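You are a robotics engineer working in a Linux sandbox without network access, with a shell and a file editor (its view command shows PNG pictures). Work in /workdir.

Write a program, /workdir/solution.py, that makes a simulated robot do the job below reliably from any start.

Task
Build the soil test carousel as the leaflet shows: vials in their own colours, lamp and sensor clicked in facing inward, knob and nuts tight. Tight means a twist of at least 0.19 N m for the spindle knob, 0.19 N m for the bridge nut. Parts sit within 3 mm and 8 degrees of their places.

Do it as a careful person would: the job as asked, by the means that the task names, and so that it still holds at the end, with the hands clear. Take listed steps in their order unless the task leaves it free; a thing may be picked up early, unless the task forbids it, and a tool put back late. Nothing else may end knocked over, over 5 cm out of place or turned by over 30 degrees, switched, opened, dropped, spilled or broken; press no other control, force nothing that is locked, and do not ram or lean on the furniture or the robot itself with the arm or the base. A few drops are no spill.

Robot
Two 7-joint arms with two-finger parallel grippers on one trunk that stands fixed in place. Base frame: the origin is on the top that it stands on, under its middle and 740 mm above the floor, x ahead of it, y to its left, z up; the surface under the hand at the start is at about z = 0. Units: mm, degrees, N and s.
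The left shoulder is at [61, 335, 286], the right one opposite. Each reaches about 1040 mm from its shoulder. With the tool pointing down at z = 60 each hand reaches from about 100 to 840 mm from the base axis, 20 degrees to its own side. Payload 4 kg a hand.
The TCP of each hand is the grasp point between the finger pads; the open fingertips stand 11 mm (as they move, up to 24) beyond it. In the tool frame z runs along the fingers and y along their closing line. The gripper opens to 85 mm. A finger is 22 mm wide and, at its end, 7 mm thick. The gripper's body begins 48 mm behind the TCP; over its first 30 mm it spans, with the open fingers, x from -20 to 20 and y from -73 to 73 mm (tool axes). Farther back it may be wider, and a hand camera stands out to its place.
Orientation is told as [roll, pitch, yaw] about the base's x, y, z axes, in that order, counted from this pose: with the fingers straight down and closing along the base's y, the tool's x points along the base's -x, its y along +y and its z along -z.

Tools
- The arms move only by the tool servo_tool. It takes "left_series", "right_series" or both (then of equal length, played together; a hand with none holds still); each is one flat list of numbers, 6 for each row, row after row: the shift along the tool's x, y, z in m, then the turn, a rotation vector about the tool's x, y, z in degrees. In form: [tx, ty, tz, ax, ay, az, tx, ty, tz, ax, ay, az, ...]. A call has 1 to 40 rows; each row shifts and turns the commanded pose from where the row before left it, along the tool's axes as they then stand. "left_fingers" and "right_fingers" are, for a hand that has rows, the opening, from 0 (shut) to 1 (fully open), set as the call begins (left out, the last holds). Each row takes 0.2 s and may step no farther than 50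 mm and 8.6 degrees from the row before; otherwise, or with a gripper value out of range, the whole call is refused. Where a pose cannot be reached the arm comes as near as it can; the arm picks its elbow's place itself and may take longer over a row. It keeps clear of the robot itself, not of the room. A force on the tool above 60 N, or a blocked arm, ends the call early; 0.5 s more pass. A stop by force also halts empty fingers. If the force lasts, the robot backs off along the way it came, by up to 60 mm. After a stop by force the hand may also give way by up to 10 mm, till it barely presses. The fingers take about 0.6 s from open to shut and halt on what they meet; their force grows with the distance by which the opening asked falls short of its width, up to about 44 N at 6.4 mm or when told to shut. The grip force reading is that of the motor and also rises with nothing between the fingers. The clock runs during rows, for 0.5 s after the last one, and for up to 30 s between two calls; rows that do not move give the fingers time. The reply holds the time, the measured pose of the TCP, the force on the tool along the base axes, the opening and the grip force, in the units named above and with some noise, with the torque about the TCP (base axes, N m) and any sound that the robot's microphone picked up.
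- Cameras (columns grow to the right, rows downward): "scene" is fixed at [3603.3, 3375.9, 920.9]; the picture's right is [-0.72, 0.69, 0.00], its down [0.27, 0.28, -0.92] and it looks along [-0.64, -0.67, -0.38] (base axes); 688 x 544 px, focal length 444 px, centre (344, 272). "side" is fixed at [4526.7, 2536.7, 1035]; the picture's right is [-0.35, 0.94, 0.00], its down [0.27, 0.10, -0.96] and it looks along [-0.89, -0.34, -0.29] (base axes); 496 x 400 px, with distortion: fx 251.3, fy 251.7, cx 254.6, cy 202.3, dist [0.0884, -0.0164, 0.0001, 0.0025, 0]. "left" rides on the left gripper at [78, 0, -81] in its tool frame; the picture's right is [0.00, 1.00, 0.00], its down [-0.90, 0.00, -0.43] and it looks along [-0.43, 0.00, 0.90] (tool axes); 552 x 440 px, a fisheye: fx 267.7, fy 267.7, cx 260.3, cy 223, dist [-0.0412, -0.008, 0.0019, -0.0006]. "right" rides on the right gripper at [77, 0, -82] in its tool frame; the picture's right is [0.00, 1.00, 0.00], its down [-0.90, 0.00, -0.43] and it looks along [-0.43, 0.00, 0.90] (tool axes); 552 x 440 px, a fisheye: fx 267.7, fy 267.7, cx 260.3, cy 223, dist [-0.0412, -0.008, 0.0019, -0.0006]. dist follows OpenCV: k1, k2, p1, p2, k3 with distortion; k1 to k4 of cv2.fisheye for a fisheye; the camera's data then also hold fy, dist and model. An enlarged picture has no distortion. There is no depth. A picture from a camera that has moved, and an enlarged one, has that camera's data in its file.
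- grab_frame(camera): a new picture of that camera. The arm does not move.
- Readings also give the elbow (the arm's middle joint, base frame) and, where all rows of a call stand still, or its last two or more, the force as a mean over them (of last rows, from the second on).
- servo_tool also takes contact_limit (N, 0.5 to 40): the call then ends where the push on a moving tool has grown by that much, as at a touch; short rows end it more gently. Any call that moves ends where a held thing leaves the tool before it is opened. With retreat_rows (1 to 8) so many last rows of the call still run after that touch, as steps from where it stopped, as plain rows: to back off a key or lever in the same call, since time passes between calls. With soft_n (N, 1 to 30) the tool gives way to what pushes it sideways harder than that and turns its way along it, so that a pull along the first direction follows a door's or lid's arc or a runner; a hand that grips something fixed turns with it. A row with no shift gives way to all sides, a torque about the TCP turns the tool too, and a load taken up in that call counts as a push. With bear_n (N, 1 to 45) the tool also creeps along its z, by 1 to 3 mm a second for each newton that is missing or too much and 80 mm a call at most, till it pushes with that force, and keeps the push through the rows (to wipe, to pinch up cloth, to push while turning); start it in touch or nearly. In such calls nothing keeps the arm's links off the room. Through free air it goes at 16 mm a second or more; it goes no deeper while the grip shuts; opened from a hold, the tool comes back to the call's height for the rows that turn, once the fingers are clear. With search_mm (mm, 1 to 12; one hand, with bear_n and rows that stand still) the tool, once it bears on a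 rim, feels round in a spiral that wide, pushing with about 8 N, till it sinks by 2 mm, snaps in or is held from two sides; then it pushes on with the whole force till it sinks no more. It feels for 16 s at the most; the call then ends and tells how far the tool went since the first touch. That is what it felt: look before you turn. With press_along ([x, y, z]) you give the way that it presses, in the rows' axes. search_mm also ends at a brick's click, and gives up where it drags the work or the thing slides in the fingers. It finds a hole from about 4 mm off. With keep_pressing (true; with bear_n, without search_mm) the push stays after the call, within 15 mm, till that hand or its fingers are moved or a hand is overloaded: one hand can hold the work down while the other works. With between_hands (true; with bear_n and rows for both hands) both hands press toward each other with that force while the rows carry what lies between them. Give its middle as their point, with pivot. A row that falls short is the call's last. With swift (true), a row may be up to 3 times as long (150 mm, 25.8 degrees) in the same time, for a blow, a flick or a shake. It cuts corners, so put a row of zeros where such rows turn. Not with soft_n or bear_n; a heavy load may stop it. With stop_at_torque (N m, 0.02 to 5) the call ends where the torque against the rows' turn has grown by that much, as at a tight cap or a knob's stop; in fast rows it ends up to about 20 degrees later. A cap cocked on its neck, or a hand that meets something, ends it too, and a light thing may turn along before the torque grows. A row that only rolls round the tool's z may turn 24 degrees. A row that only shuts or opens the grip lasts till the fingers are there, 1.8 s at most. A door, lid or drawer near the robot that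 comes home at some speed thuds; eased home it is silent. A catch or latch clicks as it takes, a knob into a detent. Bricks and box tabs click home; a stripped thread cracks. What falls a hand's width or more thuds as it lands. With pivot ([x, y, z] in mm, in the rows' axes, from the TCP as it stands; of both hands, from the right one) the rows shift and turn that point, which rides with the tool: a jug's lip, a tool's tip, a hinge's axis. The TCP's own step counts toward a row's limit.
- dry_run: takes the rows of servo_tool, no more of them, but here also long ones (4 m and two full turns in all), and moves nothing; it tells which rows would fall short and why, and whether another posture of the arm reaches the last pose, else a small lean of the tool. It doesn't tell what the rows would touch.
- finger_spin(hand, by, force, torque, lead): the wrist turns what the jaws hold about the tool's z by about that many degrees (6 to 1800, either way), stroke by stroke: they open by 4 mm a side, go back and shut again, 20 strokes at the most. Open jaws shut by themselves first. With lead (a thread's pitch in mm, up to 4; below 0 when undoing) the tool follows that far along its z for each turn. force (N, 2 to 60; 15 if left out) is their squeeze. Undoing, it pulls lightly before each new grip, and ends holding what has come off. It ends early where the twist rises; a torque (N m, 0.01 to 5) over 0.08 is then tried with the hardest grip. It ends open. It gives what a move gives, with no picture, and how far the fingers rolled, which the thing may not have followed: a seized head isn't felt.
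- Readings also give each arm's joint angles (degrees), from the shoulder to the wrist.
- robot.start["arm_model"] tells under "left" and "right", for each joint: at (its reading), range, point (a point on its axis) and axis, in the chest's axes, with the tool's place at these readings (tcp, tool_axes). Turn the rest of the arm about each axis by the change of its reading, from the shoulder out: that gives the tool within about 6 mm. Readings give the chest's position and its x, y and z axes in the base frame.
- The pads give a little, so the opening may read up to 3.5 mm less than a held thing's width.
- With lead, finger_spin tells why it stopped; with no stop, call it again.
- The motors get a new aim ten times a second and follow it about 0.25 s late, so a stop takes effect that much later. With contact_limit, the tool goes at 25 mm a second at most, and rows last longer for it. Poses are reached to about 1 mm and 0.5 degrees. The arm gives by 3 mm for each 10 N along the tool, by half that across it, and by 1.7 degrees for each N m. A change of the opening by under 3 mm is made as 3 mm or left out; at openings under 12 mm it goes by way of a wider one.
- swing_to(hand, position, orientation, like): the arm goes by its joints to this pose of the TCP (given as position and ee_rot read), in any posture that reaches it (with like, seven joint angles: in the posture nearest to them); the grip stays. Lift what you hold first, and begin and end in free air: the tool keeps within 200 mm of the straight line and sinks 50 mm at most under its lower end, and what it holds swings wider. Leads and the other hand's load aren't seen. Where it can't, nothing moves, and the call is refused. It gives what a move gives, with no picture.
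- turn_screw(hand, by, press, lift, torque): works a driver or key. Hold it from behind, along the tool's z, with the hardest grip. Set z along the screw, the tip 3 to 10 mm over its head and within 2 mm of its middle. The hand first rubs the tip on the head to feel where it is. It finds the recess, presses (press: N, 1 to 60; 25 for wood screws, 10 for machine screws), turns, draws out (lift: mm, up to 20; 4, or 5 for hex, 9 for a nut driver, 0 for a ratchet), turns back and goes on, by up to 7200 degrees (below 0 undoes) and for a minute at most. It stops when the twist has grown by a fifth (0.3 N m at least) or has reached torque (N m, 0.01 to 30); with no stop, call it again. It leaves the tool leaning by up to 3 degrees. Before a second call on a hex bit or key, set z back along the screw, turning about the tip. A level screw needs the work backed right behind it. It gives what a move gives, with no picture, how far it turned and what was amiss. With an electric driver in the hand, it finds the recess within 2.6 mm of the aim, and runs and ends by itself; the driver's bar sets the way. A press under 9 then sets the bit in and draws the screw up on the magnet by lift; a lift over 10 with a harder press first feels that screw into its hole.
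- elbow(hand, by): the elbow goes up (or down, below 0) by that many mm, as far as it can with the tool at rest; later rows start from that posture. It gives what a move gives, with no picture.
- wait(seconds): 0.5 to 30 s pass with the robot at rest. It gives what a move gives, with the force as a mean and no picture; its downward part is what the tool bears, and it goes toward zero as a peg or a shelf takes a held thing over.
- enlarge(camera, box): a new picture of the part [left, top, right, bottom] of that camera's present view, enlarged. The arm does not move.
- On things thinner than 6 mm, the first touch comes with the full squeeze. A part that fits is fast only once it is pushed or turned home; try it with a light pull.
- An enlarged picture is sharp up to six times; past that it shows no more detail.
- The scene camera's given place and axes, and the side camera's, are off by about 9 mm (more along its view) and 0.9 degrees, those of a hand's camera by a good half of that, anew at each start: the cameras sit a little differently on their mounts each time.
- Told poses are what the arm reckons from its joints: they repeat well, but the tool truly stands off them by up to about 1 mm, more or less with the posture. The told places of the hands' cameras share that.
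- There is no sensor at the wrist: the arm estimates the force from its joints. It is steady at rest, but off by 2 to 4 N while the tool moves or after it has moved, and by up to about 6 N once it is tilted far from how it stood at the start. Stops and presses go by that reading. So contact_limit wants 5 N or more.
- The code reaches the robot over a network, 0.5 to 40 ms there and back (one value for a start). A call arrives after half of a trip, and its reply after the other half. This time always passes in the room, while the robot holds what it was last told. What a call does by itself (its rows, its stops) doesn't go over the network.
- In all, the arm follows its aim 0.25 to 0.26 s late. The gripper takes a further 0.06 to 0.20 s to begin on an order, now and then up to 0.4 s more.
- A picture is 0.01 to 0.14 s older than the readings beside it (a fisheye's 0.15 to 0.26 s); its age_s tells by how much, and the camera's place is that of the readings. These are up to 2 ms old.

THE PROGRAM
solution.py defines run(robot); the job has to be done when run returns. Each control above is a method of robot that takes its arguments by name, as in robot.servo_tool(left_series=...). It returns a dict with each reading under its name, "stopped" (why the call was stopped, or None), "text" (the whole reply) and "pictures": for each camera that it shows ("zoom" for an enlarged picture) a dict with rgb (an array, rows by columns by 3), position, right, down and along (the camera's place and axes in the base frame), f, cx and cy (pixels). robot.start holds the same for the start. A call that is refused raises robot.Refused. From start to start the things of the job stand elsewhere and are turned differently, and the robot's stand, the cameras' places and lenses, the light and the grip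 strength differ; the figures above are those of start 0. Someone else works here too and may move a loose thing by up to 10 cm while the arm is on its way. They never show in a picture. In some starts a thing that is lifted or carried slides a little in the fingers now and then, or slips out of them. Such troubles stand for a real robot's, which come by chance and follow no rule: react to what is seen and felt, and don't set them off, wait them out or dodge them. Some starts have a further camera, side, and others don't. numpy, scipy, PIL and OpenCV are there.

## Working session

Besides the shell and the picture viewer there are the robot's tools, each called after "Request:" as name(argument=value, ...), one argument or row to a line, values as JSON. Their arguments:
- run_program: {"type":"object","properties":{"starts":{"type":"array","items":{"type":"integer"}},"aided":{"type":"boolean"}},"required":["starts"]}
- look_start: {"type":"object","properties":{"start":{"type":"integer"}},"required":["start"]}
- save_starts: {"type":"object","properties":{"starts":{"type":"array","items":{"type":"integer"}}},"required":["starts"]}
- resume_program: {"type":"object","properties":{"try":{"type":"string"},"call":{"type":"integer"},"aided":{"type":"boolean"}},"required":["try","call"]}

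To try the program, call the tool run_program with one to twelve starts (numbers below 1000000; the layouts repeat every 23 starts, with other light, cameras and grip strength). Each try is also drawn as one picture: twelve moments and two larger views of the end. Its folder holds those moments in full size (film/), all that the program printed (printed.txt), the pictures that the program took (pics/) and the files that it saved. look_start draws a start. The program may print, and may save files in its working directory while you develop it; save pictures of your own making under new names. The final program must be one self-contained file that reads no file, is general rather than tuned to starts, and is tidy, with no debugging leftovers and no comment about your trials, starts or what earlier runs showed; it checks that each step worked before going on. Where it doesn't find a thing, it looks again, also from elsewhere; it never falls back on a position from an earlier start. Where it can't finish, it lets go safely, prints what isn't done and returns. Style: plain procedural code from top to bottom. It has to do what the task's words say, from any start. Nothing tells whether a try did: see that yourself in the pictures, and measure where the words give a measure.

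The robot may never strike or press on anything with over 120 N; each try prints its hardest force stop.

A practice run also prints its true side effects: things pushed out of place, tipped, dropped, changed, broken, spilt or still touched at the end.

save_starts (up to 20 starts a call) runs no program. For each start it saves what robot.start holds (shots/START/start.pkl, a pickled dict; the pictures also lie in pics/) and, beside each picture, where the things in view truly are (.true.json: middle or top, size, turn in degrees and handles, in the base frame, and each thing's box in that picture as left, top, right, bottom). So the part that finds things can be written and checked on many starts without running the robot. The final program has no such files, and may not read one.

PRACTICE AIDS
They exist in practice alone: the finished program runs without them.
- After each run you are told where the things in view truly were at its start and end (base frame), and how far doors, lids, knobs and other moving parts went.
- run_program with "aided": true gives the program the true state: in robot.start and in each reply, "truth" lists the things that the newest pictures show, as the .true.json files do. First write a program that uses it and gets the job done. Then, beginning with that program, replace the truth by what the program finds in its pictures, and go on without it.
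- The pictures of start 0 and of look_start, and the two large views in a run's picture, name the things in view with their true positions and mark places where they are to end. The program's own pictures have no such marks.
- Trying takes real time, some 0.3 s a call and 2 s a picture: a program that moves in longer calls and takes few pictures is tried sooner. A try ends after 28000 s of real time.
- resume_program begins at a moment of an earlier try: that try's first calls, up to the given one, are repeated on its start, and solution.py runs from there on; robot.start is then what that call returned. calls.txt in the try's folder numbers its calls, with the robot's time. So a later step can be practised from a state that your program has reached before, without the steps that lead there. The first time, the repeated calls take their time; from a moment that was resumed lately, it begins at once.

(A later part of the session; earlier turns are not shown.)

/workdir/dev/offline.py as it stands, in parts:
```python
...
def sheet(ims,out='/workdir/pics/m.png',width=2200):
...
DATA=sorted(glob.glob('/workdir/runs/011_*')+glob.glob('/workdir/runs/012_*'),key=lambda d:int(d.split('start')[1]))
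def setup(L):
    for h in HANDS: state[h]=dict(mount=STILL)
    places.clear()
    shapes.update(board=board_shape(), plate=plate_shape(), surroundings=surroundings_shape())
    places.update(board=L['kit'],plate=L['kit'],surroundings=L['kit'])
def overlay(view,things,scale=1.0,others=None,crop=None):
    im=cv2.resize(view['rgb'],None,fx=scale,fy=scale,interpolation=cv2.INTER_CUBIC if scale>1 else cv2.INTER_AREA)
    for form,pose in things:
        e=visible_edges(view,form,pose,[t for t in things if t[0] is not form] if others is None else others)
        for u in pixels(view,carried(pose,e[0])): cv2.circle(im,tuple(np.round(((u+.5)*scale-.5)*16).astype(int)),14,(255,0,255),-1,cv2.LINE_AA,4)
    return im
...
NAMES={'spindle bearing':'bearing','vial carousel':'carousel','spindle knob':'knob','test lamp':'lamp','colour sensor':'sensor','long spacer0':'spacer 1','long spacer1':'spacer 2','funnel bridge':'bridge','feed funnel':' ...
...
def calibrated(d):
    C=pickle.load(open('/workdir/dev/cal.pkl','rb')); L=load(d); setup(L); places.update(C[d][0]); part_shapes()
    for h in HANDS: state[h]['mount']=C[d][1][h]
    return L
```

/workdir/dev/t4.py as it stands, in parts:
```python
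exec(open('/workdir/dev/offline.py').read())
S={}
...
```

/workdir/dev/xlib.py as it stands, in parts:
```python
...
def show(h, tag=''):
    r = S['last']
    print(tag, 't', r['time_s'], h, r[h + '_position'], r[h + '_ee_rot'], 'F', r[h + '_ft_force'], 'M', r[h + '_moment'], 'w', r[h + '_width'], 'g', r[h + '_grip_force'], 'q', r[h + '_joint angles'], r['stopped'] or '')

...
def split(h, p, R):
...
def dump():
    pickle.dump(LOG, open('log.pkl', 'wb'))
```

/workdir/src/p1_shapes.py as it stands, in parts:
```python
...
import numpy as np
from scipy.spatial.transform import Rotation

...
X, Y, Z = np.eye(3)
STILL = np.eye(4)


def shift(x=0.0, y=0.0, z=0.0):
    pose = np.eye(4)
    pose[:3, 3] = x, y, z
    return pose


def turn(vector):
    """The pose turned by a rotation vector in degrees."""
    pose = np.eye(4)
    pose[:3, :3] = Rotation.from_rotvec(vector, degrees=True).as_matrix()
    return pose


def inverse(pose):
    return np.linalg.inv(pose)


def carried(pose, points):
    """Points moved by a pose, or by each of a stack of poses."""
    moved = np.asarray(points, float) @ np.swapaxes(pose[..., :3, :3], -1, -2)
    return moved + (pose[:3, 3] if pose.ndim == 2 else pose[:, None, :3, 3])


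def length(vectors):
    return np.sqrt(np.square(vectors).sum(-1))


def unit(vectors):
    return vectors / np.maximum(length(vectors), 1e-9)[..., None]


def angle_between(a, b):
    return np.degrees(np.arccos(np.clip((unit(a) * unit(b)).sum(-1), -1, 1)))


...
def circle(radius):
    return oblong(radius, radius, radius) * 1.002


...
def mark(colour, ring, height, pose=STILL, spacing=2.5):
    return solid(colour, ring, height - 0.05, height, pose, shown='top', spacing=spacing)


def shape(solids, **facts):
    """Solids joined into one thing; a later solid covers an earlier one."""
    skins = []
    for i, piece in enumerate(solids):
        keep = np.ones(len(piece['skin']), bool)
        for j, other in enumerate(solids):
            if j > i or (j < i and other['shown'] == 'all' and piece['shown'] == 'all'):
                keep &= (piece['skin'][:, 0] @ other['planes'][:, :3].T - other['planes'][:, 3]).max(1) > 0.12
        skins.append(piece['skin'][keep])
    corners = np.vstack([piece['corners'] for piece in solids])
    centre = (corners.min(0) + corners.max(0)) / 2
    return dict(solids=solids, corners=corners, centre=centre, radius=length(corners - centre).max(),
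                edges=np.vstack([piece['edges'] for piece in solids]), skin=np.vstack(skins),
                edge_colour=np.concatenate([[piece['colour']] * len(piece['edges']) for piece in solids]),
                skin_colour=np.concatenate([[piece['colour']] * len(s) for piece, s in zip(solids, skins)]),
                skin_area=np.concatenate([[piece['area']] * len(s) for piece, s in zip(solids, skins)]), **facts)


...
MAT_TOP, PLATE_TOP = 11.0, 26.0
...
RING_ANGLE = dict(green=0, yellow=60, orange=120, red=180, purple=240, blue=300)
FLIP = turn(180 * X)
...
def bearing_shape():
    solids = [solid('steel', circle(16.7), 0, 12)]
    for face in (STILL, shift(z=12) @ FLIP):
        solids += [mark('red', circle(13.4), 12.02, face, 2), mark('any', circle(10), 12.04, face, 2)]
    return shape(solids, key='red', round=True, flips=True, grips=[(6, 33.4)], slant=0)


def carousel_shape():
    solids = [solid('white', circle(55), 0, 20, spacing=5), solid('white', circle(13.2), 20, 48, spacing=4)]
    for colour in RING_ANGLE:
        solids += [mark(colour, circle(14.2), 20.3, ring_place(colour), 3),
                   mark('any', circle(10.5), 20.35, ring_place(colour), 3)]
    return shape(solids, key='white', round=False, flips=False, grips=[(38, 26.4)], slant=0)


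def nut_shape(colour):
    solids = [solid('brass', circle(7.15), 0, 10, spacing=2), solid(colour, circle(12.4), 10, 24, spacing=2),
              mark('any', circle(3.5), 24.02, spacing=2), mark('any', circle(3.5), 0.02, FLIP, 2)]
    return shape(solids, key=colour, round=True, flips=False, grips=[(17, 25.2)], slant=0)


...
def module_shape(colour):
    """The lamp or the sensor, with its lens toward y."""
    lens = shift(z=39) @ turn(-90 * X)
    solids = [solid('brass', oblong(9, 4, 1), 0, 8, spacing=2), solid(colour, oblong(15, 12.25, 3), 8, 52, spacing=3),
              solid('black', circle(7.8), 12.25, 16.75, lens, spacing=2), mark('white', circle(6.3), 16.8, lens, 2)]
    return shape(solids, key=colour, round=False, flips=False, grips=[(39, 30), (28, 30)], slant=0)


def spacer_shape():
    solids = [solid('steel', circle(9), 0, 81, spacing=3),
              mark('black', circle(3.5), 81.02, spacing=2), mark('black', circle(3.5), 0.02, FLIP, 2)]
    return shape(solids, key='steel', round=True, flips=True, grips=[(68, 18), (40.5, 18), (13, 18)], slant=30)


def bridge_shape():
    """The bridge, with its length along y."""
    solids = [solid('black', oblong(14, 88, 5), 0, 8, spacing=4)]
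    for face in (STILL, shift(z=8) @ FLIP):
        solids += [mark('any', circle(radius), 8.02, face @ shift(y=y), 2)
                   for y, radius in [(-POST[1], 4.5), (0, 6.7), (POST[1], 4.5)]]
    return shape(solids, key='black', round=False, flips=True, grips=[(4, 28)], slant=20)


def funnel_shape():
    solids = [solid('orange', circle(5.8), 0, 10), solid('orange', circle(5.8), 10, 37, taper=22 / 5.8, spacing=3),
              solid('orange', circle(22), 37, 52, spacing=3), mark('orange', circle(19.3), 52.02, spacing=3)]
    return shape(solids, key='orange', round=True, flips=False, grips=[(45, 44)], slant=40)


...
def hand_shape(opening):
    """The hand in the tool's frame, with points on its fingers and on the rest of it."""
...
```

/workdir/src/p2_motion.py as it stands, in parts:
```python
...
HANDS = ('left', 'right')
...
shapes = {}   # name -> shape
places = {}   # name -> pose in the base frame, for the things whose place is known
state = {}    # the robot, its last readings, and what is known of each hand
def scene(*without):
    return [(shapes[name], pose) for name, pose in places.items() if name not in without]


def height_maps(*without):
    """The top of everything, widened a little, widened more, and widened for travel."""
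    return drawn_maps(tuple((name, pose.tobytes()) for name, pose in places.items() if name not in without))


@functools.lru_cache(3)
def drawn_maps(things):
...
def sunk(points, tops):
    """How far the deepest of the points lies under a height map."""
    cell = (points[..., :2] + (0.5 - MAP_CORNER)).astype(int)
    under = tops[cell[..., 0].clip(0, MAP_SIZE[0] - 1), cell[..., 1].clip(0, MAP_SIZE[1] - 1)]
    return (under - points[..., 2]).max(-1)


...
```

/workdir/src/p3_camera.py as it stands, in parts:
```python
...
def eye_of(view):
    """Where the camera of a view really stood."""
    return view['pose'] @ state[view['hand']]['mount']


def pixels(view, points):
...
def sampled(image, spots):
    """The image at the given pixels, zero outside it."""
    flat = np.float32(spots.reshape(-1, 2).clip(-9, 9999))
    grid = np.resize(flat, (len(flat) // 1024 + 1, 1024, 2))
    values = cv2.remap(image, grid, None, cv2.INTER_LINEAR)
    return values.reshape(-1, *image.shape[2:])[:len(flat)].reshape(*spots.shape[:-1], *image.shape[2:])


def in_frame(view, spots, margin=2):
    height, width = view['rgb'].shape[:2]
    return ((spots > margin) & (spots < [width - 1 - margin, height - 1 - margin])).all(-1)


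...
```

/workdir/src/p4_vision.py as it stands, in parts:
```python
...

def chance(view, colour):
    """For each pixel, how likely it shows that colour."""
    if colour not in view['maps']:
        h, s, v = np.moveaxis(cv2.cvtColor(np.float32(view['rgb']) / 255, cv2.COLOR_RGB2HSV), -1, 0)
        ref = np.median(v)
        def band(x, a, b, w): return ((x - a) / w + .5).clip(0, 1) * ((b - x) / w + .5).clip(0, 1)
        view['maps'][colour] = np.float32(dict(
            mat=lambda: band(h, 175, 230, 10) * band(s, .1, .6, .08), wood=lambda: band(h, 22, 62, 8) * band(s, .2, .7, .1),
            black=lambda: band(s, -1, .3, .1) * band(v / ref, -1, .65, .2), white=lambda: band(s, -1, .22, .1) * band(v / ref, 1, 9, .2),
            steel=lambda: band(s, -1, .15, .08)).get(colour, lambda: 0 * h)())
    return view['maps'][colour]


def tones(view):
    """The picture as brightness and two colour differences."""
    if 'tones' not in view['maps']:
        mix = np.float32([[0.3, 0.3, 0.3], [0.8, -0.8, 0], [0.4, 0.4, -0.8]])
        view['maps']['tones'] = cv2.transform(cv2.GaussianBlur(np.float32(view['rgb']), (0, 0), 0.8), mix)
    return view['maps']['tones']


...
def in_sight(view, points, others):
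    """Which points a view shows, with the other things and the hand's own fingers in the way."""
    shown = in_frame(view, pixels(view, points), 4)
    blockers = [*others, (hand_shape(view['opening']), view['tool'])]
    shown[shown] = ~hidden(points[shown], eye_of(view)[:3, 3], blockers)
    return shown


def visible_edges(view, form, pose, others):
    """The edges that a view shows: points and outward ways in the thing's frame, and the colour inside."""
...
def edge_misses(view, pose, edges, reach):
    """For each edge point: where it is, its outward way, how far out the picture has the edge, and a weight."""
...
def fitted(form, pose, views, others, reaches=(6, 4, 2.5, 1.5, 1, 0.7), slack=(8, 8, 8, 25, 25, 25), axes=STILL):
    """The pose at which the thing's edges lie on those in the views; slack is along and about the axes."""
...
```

```bash
cd /workdir && python - <<'EOF'
import re
s=open('src/p3_camera.py').read()
p4=open('src/p4_vision.py').read()
a=p4.index("def chance(view, colour):"); b=p4.index("def tones(view):")
new='''PALETTE = [  # hue, saturation and brightness under a plain camera, each with its spread
    ('mat', 207, 3, 0.28, 0.035, 0.53, 0.20), ('mat', 209, 5, 0.30, 0.05, 0.33, 0.30),
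    ('table', 104, 6, 0.27, 0.03, 0.54, 0.20), ('table', 108, 8, 0.29, 0.04, 0.33, 0.30),
    ('wood', 34, 3, 0.48, 0.06, 0.65, 0.30),
    ('red', 3, 5, 0.74, 0.12, 0.55, 0.45), ('orange', 23, 3.5, 0.80, 0.12, 0.58, 0.45),
    ('yellow', 42, 3.5, 0.78, 0.12, 0.62, 0.45), ('green', 127, 8, 0.58, 0.14, 0.38, 0.50),
    ('teal', 175, 7, 0.58, 0.13, 0.42, 0.45), ('blue', 214, 4, 0.60, 0.13, 0.36, 0.50),
    ('purple', 280, 10, 0.44, 0.13, 0.36, 0.50), ('brass', 42, 4, 0.62, 0.12, 0.45, 0.50),
    ('black', 38, 9, 0.17, 0.05, 0.22, 0.45), ('white', 40, 8, 0.18, 0.06, 0.70, 0.28),
    ('steel', 40, 14, 0.13, 0.06, 0.58, 0.35), ('steel', 200, 16, 0.12, 0.07, 0.42, 0.25)]
GROUND = ('mat', 'table', 'wood')


def colour_tables(views):
    """For one camera, how likely each pixel value shows each colour; the mat tells its exposure and cast."""
    points = carried(places['board'], [[x, y, MAT_TOP] for x in range(-130, 160, 9) for y in range(-340, 340, 9)])
    seen = np.vstack([sampled(view['rgb'], pixels(view, points[in_sight(view, points, scene())])) for view in views])
    gain = np.median(seen[seen[:, 2] >= seen[:, 0]], 0) / [0.385, 0.467, 0.535]
    noise = np.random.default_rng(0).standard_t(6, (150000, 3))
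    density = {}
    for colour, *figures in PALETTE:
        hue, saturation, brightness = (noise * figures[1::2]).T
        hsv = np.c_[(figures[0] + hue) % 360, (figures[2] + saturation).clip(0, 1), figures[4] * np.exp(brightness)]
        cells = (cv2.cvtColor(np.float32([hsv]), cv2.COLOR_HSV2RGB)[0] * gain / 4).clip(0, 63).astype(int)
        counts = np.bincount(cells @ [4096, 64, 1], minlength=64 ** 3).reshape(64, 64, 64)
        density[colour] = density.get(colour, 0) + gaussian_filter(np.float32(counts), 0.7).ravel()
    rivals = {colour: counts * (1 if colour in GROUND else 0.2) for colour, counts in density.items()}
    total = sum(rivals.values()) + 0.05
    return {colour: counts / (counts + total - rivals[colour]) for colour, counts in density.items()}


def chance(view, colour):
    """For each pixel, how likely it shows that colour."""
    maps = view['maps']
    if 'cells' not in maps:
        maps['cells'] = (cv2.GaussianBlur(view['rgb'], (0, 0), 0.8) // 4).astype(np.int32) @ np.int32([4096, 64, 1])
    if colour not in maps:
        maps[colour] = state[view['hand']]['colours'][colour][maps['cells']]
    return maps[colour]


'''
open('src/p4_vision.py','w').write(p4[:a]+new+p4[b:])
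p1=open('src/p1_shapes.py').read()
open('src/p1_shapes.py','w').write(p1.replace("from scipy.spatial","from scipy.ndimage import gaussian_filter\nfrom scipy.spatial"))
o=open('dev/offline.py').read()
o=o.replace("    places.update(board=L['kit'],plate=L['kit'],surroundings=L['kit'])\n","    places.update(board=L['kit'],plate=L['kit'],surroundings=L['kit'])\n    for h in HANDS: state[h]['colours']=colour_tables([v for v in L['views'] if v['hand']==h and v['tag'] in ('plate','survey')])\n")
open('dev/offline.py','w').write(o)
EOF
cat > dev/t5.py <<'EOF'
exec(open('/workdir/dev/offline.py').read())
SHOW=dict(mat=(60,90,130),table=(70,120,70),wood=(150,110,60),red=(255,0,0),orange=(255,128,0),yellow=(255,255,0),green=(0,255,0),teal=(0,255,255),blue=(0,0,255),purple=(200,0,255),brass=(200,170,0),black=(0,0,0),white=(255,255,255),steel=(150,150,150))
def classes(v):
    P=np.stack([chance(v,c)*(1.3 if c in GROUND else 1) for c in SHOW]); im=np.uint8(list(SHOW.values()))[P.argmax(0)]; im[P.max(0)<.3]=(255,150,200); return im
ims=[]
for s,i in [(5,5),(5,14),(14,5),(14,7),(19,5),(10,8),(8,6),(3,16)]:
    t=time.time(); L=calibrated([d for d in DATA if d.endswith(f'start{s}')][0]); v=L['views'][i]; ims+=[v['rgb'],classes(v)]; print(time.time()-t)
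sheet(ims,width=2208)
EOF
python dev/t5.py
```

```text
1.8352739810943604
1.8516337871551514
1.7362186908721924
1.6807496547698975
1.4659407138824463
1.7086844444274902
1.671278953552246
1.6783545017242432
```

View /workdir/pics/m.png

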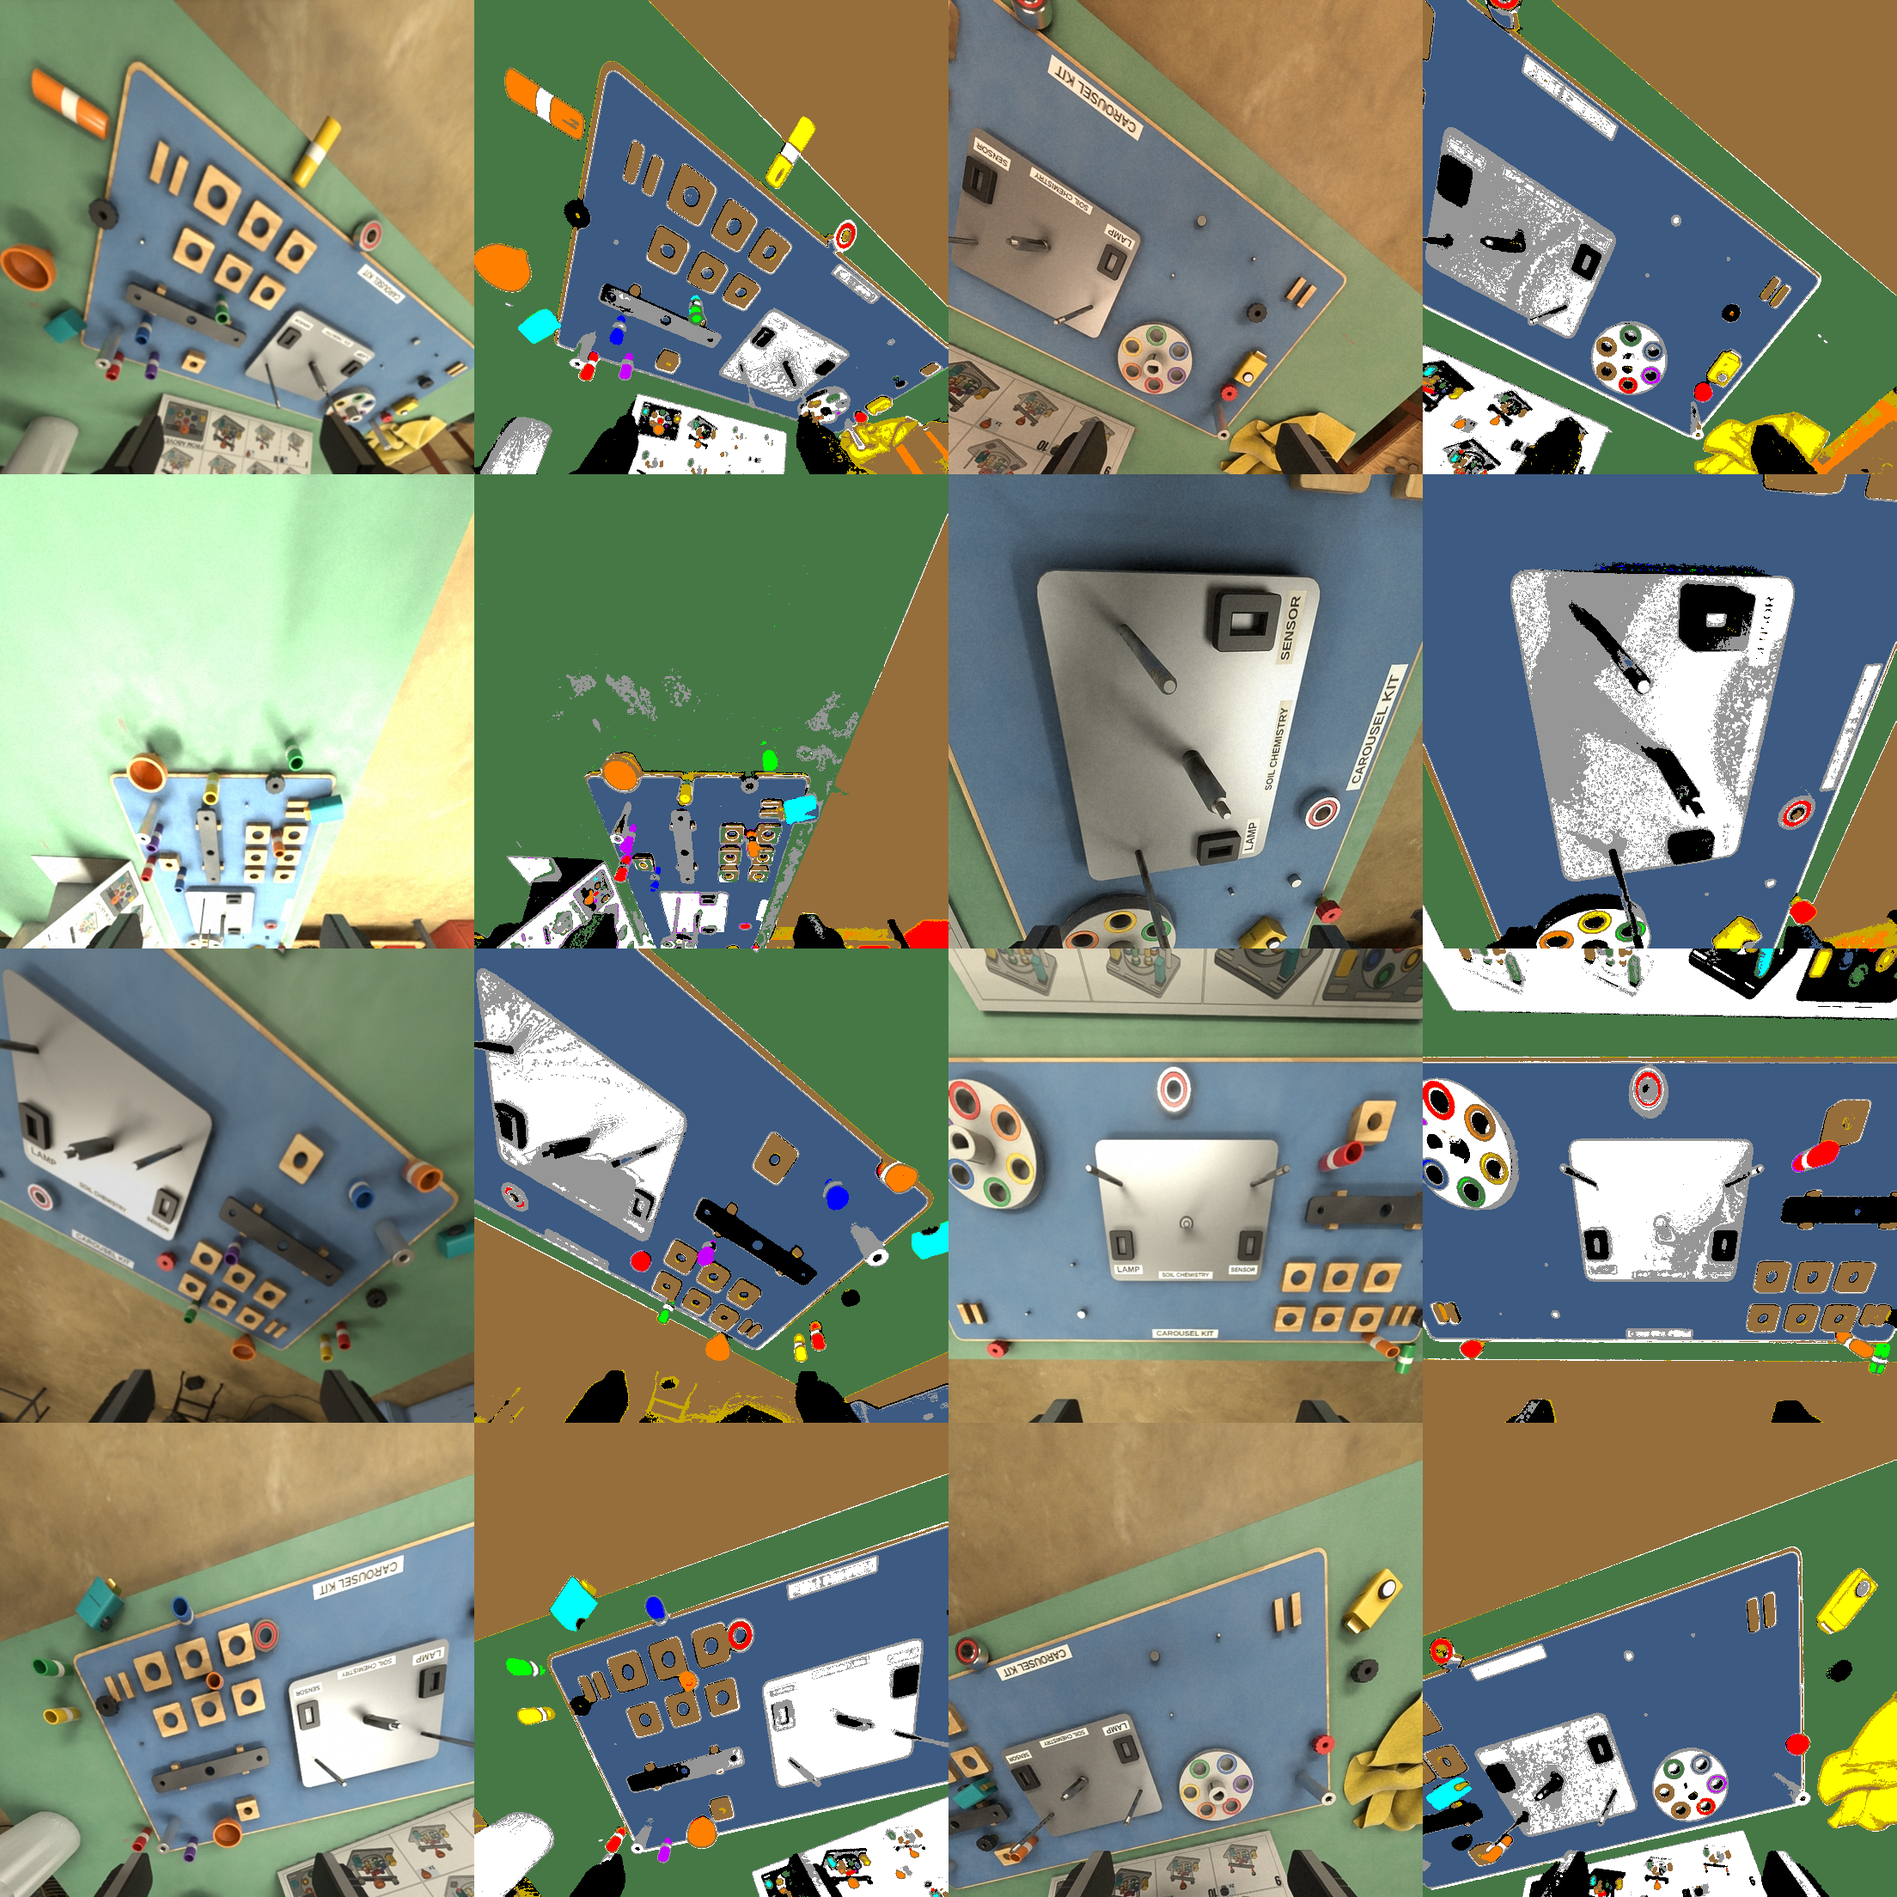

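```bash
cd /workdir && cat > src/p5_search.py <<'EOF'


# ---------------------------------------------------------------- finding the parts

def account_for(view, things, afresh=False):
    """Notes which pixels of a view the ground and the things explain, and which the things may hide."""
    if afresh:
        view['known'] = np.max([chance(view, colour) for colour in GROUND], 0)
        view['covered'] = np.zeros(view['known'].shape, bool)
        things = [*things, (hand_shape(view['opening']), view['tool'])]
    eye, masks = eye_of(view), {}
    for form, pose in things:
        for piece in form['solids']:
            corners = carried(pose, piece['corners'])
            ahead = (corners - eye[:3, 3]) @ eye[:3, 2] > 15
            if ahead.sum() > 2 and piece['colour'] not in ('any', *GROUND):
                mask = masks.setdefault(piece['colour'], np.zeros(view['known'].shape, np.uint8))
                cv2.fillConvexPoly(mask, cv2.convexHull(np.int32(pixels(view, corners[ahead]).round())), 1)
    for colour, mask in masks.items():
        mask = cv2.dilate(mask, np.ones((5, 5), np.uint8))
        for alike in NEUTRAL if colour in NEUTRAL else [colour]:
            view['known'] = np.maximum(view['known'], chance(view, alike) * mask)
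        view['covered'] |= mask > 0


def gain(view, colour):
    """For each pixel, how much better that colour would explain it."""
    better = chance(view, colour) - view['known']
    return np.where(view['covered'], better.clip(-0.2), better)


def candidates(form, views, middle, reach):
    """The likeliest places for a thing within reach of the middle, by its colour in all the views."""
    cell = 5
    axes = [np.arange(-half, half + 1, cell) for half in reach]
    ground = carried(middle, np.stack(np.meshgrid(*axes, [0], indexing='ij'), -1).reshape(-1, 3))
    heights = (8, 18, 30, 44, 60, 80, 105)
    votes, count = np.zeros((2, len(heights), len(ground)), np.float32)
    points = np.array([ground * [1, 1, 0] + height * Z for height in heights])
    for view in views:
        spots = pixels(view, points)
        weight = in_frame(view, spots) * (300 / length(points - view['pose'][:3, 3])) ** 2
        votes += sampled(gain(view, form['key']).clip(-0.5), spots) * weight
        count += weight
    votes = (votes / (count + 0.7)).reshape(len(heights), len(axes[0]), -1)
    votes = gaussian_filter(votes.clip(0), (0.5, *[min(form['radius'], 30) / cell / 4] * 2)).ravel()
    points, found = points.reshape(-1, 3), []
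    while len(found) < 4 and votes.max() > 0.04:
        found.append(points[votes.argmax()])
        votes[length((points - found[-1]) * [1, 1, 0.5]) < 10 + 0.6 * form['radius']] = 0
    return found


def colour_scores(form, poses, views, gains, count=150):
    """For each pose, the area in mm2 that it explains in an average view, and the area that it takes up."""
    pick = np.flatnonzero(form['skin_colour'] != 'any')
    share = max(1, len(pick) / count)
    pick = pick[np.arange(0, len(pick) - 0.5, share).astype(int)]
    points = carried(poses, form['skin'][pick, 0])
    normals = form['skin'][pick, 1] @ np.swapaxes(poses[:, :3, :3], 1, 2)
    layers = np.searchsorted(colours_of(form), form['skin_colour'][pick])
    scores, areas = np.zeros((2, len(poses)))
    for view, maps in zip(views, gains):
        spots = pixels(view, points)
        facing = (normals * unit(eye_of(view)[:3, 3] - points)).sum(-1).clip(0) * in_frame(view, spots)
        column, row = np.moveaxis((spots + 0.5).clip(0, np.array(maps.shape[:0:-1]) - 1).astype(int), -1, 0)
        scores += (facing * maps[layers, row, column]) @ form['skin_area'][pick]
        areas += facing @ form['skin_area'][pick]
    scores -= 0.03 * areas * (-1.5 - points[..., 2].min(1)).clip(0)
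    return scores * share / len(views), areas * share / len(views)


def colours_of(form):
    return sorted(set(form['skin_colour']) - {'any'})


def jittered(form, poses, millimetres, degrees):
    """Each pose shifted and turned about the thing's centre by chance."""
    centres = carried(poses, form['centre'][None])[:, 0]
    turns = Rotation.from_rotvec(RANDOM.normal(0, degrees, (len(poses), 3)), degrees=True).as_matrix()
    moved = poses.copy()
    moved[:, :3, :3] = turns @ poses[:, :3, :3]
    moved[:, :3, 3] = centres + RANDOM.normal(0, millimetres, centres.shape) - moved[:, :3, :3] @ form['centre']
    return moved


def twins(form, pose):
    """The poses in which a thing fills nearly the same space."""
    centre = shift(*form['centre'])
    return [pose @ centre @ flip @ turn(angle * Z) @ inverse(centre)
            for flip in ([STILL] if form['flips'] else [STILL, FLIP]) for angle in form['turns']]


def climbed(form, poses, views, gains, stages):
    """The pose that explains most, reached by trial and error from the best of the given ones."""
    scores = colour_scores(form, poses, views, gains)[0]
    for keep, millimetres in stages:
        poses = poses[np.argsort(-scores)[:keep]]
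        litter = 192 // len(poses)
        young = jittered(form, np.repeat(poses, litter, 0), millimetres, millimetres * 70 / form['radius'])
        young[::litter] = poses
        scores = colour_scores(form, young, views, gains)[0].reshape(len(poses), litter)
        poses, scores = young[scores.argmax(1) + litter * np.arange(len(poses))], scores.max(1)
    return poses[scores.argmax()], scores.max()


def clearest(views, centre, count):
    """The views that show a place largest."""
    views = [view for view in views if in_frame(view, pixels(view, centre), 8)]
    return sorted(views, key=lambda view: length(view['pose'][:3, 3] - centre) / view['f'])[:count]


def edge_support(form, pose, views, others):
    """How many of the thing's edge points the pictures bear out, and how many they should show."""
    borne, count = 0.0, 0
    for view in views:
        edges = visible_edges(view, form, pose, others)
        if len(edges[0]):
            _, _, miss, weight, grain = edge_misses(view, pose, edges, 1.5)
            borne += (np.sqrt(weight) * np.exp(-(miss / max(0.8, 1.5 * grain)) ** 2)).sum()
            count += len(miss)
    return borne / len(views), count / len(views)


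def search(form, centres, views, others, hint=None):
    """The thing near one of the centres: its pose, how well it matches, and its lead over its best twin."""
    best = (-np.inf,)
    for centre in centres:
        near = clearest(views, centre, 5)
        if len(near) < 2:
            continue
        gains = [np.array([gain(view, colour) for colour in colours_of(form)]) for view in near]
        seeds = np.array([shift(*centre) @ turn(heading * Z) @ turn(tilt * X) @ turn(spin * Z) @ shift(*-form['centre'])
                          for heading in range(0, 360, 15) for tilt, spin in
                          [(0, 0), (0, 7), (180, 0), (45, 0), (90, 0), (90, 90), (90, 180), (90, 270)]])
        seeds = jittered(form, np.repeat(seeds, 2, 0), 2 + form['radius'] / 12, 4)
        if hint is not None:
            seeds[::24] = hint
        pose, score = climbed(form, seeds, near, gains, [(24, 4), (24, 3), (16, 2.5), (12, 2), (8, 1.5), (4, 1), (2, 0.7)])
        if score > best[0]:
            best = (score, pose, near, gains)
    if best[0] < 20:
        return None, 0.0, 0.0
    _, pose, near, gains = best
    results = []
    for twin in twins(form, pose):
        twin, score = climbed(form, twin[None], near, gains, [(1, 2), (1, 1.2), (1, 0.7)])
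        if score > 0.7 * best[0]:
            twin = fitted(form, twin, near, others, (3, 2, 1.5, 1, 0.7))
            score, area = np.ravel(colour_scores(form, twin[None], near, gains, 1000))
            borne, count = edge_support(form, twin, near, others)
            results.append((score / 25 + borne - 0.4 * count, twin, score / area, borne / max(count, 1)))
    results.sort(key=lambda result: -result[0])
    merit, pose, colour_match, edge_match = results[0]
    return pose, (colour_match, edge_match), merit - (results[1][0] if len(results) > 1 else -np.inf)
EOF
python - <<'EOF'
p=open('/workdir/src/p1_shapes.py').read()
p=p.replace("STILL = np.eye(4)\n","STILL = np.eye(4)\nRANDOM = np.random.default_rng(0)\n")
p=p.replace("key='red', round=True,","key='red', turns=[0], round=True,").replace("key='white', round=False,","key='white', turns=range(0, 360, 60), round=False,")
p=p.replace("key=colour, round=True,","key=colour, turns=[0], round=True,").replace("key=colour, round=False,","key=colour, turns=range(0, 360, 90), round=False,")
p=p.replace("key='steel', round","key='steel', turns=[0], round").replace("key='black', round","key='black', turns=[0], round").replace("key='orange', round","key='orange', turns=[0], round")
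p=p.replace("mark(colour, circle(14.2), 20.3","mark('pale ' + colour, circle(14.2), 20.3")
open('/workdir/src/p1_shapes.py','w').write(p)
p=open('/workdir/src/p4_vision.py').read()
p=p.replace("""    ('black', 38""","""    ('pale red', 5, 4, 0.62, 0.12, 0.82, 0.25), ('pale orange', 25, 3, 0.65, 0.11, 0.88, 0.25),
    ('pale yellow', 44, 3, 0.64, 0.11, 0.90, 0.25), ('pale green', 118, 8, 0.42, 0.09, 0.63, 0.25),
    ('pale blue', 215, 4, 0.40, 0.11, 0.64, 0.25), ('pale purple', 286, 9, 0.32, 0.09, 0.62, 0.25),
    ('black', 38""")
p=p.replace("GROUND = ('mat', 'table', 'wood')\n","GROUND = ('mat', 'table', 'wood')\nNEUTRAL = ('black', 'white', 'steel')\n")
p=p.replace("(1 if colour in GROUND else 0.2)","(1 if colour in GROUND else 0.02 if 'pale' in colour else 0.2)")
p=p.replace("noise = np.random.default_rng(0).standard_t","noise = RANDOM.standard_t")
open('/workdir/src/p4_vision.py','w').write(p)
EOF
cat > dev/t6.py <<'EOF'
exec(open('/workdir/dev/offline.py').read())
ORDER=['carousel','funnel','lamp','sensor','bridge']+[c+' vial' for c in RING_ANGLE]+['knob','bearing','nut 1','nut 2','spacer 1','spacer 2']
for d in [d for d in DATA if d.split('start')[1] in sys.argv[1:]]:
    s=int(d.split('start')[1]); L=calibrated(d); t0=time.time()
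    V=[v for v in L['views'] if v['tag'] in('plate','survey')]
    for v in V: account_for(v,scene(),True)
    out=[]
    for n in ORDER:
        f=shapes[n]; t=time.time()
        c=candidates(f,V,places['board']@shift(35),(215,500)); t1=time.time()
        p,m,lead=search(f,c,V,scene('surroundings'))
        if p is None: out.append(f'{n}: NONE'); continue
        places[n]=p
        for v in V: account_for(v,[(f,p)])
        T=min((t for k,t in L['truth'].items() if NAMES.get(k,'x').rstrip('12')==n.rstrip('12')),key=lambda t:length(t['centre']-carried(p,f['centre'])))
        tilt=angle_between(p[:3,2],Z)
        print(s,f'{n:12s}',len(c),(carried(p,f['centre'])-T['centre']).round(1),round(tilt),T['tilt'],np.round(m,2),round(lead,1),round(t1-t,1),round(time.time()-t1,1))
    print(s,out,round(time.time()-t0))
    pickle.dump(dict(places),open(f'dev/survey{s}.pkl','wb'))
EOF
python dev/t6.py 5 14
```

```text
5 carousel     4 [-142.7   99.8   58.9] 107 0 [0.67 0.28] 3.9 0.2 2.6
5 funnel       4 [-6.7 11.2  6.7] 51 0 [0.72 0.52] inf 0.3 0.8
5 lamp         4 [-166.2 -136.1   17.6] 67 90 [0.7  0.26] 1.0 0.2 1.2
5 sensor       4 [-0.1 -0.3 -2.4] 80 81 [0.76 0.62] 22.9 0.2 1.5
5 bridge       4 [ 0.7  8.4 -0.2] 179 0 [0.56 0.33] inf 0.3 0.9
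5 green vial   2 [ 0.7 -0.3  0.7] 3 0 [0.49 0.54] 0.8 0.3 0.7
5 yellow vial  4 [-312.  -605.    11.8] 119 89 [0.57 0.33] 4.3 0.3 1.0
5 orange vial  4 [ 0.1 -0.  -1. ] 87 89 [0.54 0.62] 1.1 0.3 1.0
5 red vial     4 [-0.4  0.1 -2.2] 1 0 [0.58 0.56] 8.3 0.2 0.9
5 purple vial  4 [-1.2 -0.6 -2.9] 4 0 [0.51 0.53] 6.3 0.3 0.9
5 blue vial    2 [ 0.6 -0.6 -0.3] 1 0 [0.25 0.48] 2.1 0.2 0.6
5 knob         4 [ 1.3 -1.   1.4] 1 0 [0.83 0.69] 29.3 0.2 1.0
5 bearing      4 [-283.5 -279.1   12.8] 7 22 [0.51 0.4 ] inf 0.2 0.9
5 nut 1        4 [-11.5 624.1  -0.9] 5 0 [0.34 0.58] inf 0.2 0.8
5 nut 2        4 [-233.1  419.9   78.8] 11 0 [0.46 0.37] 13.4 0.2 0.8
5 spacer 1     4 [248.7 312.2 -44.1] 91 0 [0.51 0.52] inf 0.2 0.8
5 spacer 2     4 [ 30.9 115.1 -29.9] 99 0 [0.51 0.28] inf 0.2 0.7
5 [] 22
14 carousel     4 [-149.1   52.6   37.9] 106 0 [0.61 0.28] 4.9 0.2 2.4
14 funnel       4 [-1.7 -0.2  2.5] 21 0 [0.49 0.38] inf 0.2 0.7
14 lamp         4 [-252.  -218.2   14.3] 89 90 [0.77 0.29] 3.9 0.2 1.1
14 sensor       4 [-1.2  0.8 -0.3] 83 84 [0.66 0.54] 11.0 0.2 1.6
14 bridge       4 [-1.6 35.7  0.9] 8 0 [0.36 0.29] inf 0.2 0.9
14 green vial   4 [-2.2  0.6  0.7] 2 0 [0.25 0.52] 7.4 0.2 1.0
14 yellow vial  4 [ -66.5 -829.    -8.5] 90 0 [0.65 0.17] 6.7 0.3 0.8
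14 orange vial  4 [-0.8  0.8  0.3] 2 0 [0.39 0.56] 6.7 0.3 0.9
14 red vial     4 [-0.9  0.9  1.2] 1 0 [0.61 0.6 ] 7.7 0.2 1.0
14 purple vial  4 [-1.5  0.9  0.6] 1 0 [0.48 0.57] 6.2 0.2 1.0
14 blue vial    3 [-1.2  1.6 -0. ] 1 0 [0.33 0.55] 8.3 0.3 0.8
14 knob         4 [-0.5  1.7 -0.6] 2 0 [0.72 0.61] inf 0.2 1.0
14 bearing      4 [-223.3 -137.1    7.2] 174 0 [0.46 0.41] inf 0.2 0.9Traceback (most recent call last):
  File "/workdir/dev/t6.py", line 15, in <module>
    T=min((t for k,t in L['truth'].items() if NAMES.get(k,'x').rstrip('12')==n.rstrip('12')),key=lambda t:length(t['centre']-carried(p,f['centre'])))
ValueError: min() iterable argument is empty
```

```bash
cd /workdir && python - <<'EOF'
p=open('/workdir/src/p5_search.py').read()
p=p.replace("""    scores -= 0.03 * areas * (-1.5 - points[..., 2].min(1)).clip(0)
""","""    floor, tops = ground
    scores -= 0.03 * areas * ((sunk(points, floor) - 1.5).clip(0) + (-sunk(points, tops) - 3).clip(0))
""")
p=p.replace("def colour_scores(form, poses, views, gains, count=150):","def colour_scores(form, poses, views, gains, ground, count=150):")
p=p.replace("def climbed(form, poses, views, gains, stages):","def climbed(form, poses, views, gains, ground, stages):")
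p=p.replace("colour_scores(form, poses, views, gains)[0]","colour_scores(form, poses, views, gains, ground)[0]").replace("colour_scores(form, young, views, gains)","colour_scores(form, young, views, gains, ground)")
p=p.replace("near, gains, [(","near, gains, ground, [(").replace("near, gains, 1000)","near, gains, ground, 1000)")
p=p.replace("def search(form, centres, views, others, hint=None):","def search(name, centres, views, hint=None):")
p=p.replace("""    best = (-np.inf,)
""","""    form, others = shapes[name], scene(name, 'surroundings')
    ground = height_maps(*set(places) - {'surroundings'})[0], height_maps(name)[0]
    best = (-np.inf,)
""")
p=p.replace("""    votes = (votes / (count + 0.7)).reshape""","""    votes *= sunk(points[:, :, None], height_maps(*set(places) - {'surroundings'})[1]) < 0
    votes = (votes / (count + 0.7)).reshape""")
open('/workdir/src/p5_search.py','w').write(p)
p=open('/workdir/src/p4_vision.py').read()
p=p.replace("""    rivals = {colour: counts * (1 if colour in GROUND else 0.02 if 'pale' in colour else 0.2) for colour, counts in density.items()}
""","""    rivals = {colour: counts * (1 if colour in GROUND else 0.03 if colour in NEUTRAL or 'pale' in colour else 0.2)
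              for colour, counts in density.items()}
""").replace("('black', 38, 9, 0.17, 0.05, 0.22, 0.45)","('black', 38, 9, 0.17, 0.05, 0.25, 0.45)")
open('/workdir/src/p4_vision.py','w').write(p)
p=open('/workdir/src/p2_motion.py').read()
open('/workdir/src/p2_motion.py','w').write(p.replace("lru_cache(3)","lru_cache(4)"))
p=open('/workdir/dev/t6.py').read()
p=p.replace("search(f,c,V,scene('surroundings'))","search(n,c,V)").replace("key=lambda t:length(t['centre']-carried(p,f['centre'])))","key=lambda t:length(t['centre']-carried(p,f['centre'])),default=dict(centre=np.zeros(3),tilt=0))")
p=p.replace("        print(s,f'{n:12s}'","        if length(carried(p,f['centre'])-T['centre'])>4 or abs(tilt-T['tilt'])>8 and not f['flips']: print(s,f'{n:12s}'")
p+="    if len(sys.argv)==2: sheet([overlay(v,[(shapes[n],places[n]) for n in ORDER if n in places],1.33,[]) for v in V if v['tag']=='survey'][:9])\n"
open('/workdir/dev/t6.py','w').write(p)
EOF
python dev/t6.py 14 > /tmp/a.txt & sleep 3; python dev/t6.py 5; wait; cat /tmp/a.txt
```

```text
5 carousel     4 [-127.8   80.4   79.5] 108 0 [0.53 0.25] 3.8 0.3 2.5
5 funnel       4 [ 0.8  2.8 -1. ] 20 0 [0.58 0.32] 12.3 0.3 1.0
5 lamp         4 [-141.5 -124.    36. ] 74 90 [0.58 0.29] 1.0 0.3 1.4
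5 bearing      4 [-259.4 -288.9    7.6] 96 22 [0.61 0.32] inf 0.2 0.9
5 nut 2        4 [-131.4   87.    -4. ] 27 0 [0.44 0.3 ] 11.3 0.2 0.9
5 spacer 1     4 [248.8 305.6 -43.4] 94 0 [0.45 0.43] inf 0.2 0.9
5 spacer 2     4 [ 49.7 102.2 -30.3] 106 0 [0.54 0.28] inf 0.2 0.9
5 [] 23
14 funnel       4 [-3.4  6.3 -4.2] 8 0 [0.4  0.41] inf 0.2 0.9
14 lamp         4 [-237.  -220.9   40.4] 79 90 [0.73 0.26] 1.7 0.3 1.4
14 bridge       4 [-1.4 35.9  0.9] 9 0 [0.43 0.3 ] inf 0.3 1.0
14 yellow vial  4 [ -79.6 -831.1   31.4] 85 0 [0.44 0.23] 4.2 0.2 0.7
14 bearing      4 [-314.7  213.8   66.2] 110 0 [0.13 0.31] inf 0.2 0.8
14 nut 1        4 [576.6 -42.4  28.4] 25 0 [0.49 0.29] 13.8 0.2 1.0
14 nut 2        4 [ 409.1 -199.6   52.5] 31 0 [0.39 0.29] 5.8 0.2 1.1
14 spacer 1     4 [-89.9 175.2  -6.7] 83 0 [0.57 0.31] inf 0.2 1.0
14 spacer 2     4 [-99.2 265.   45.7] 13 0 [0.72 0.28] inf 0.2 0.9
14 [] 24
```

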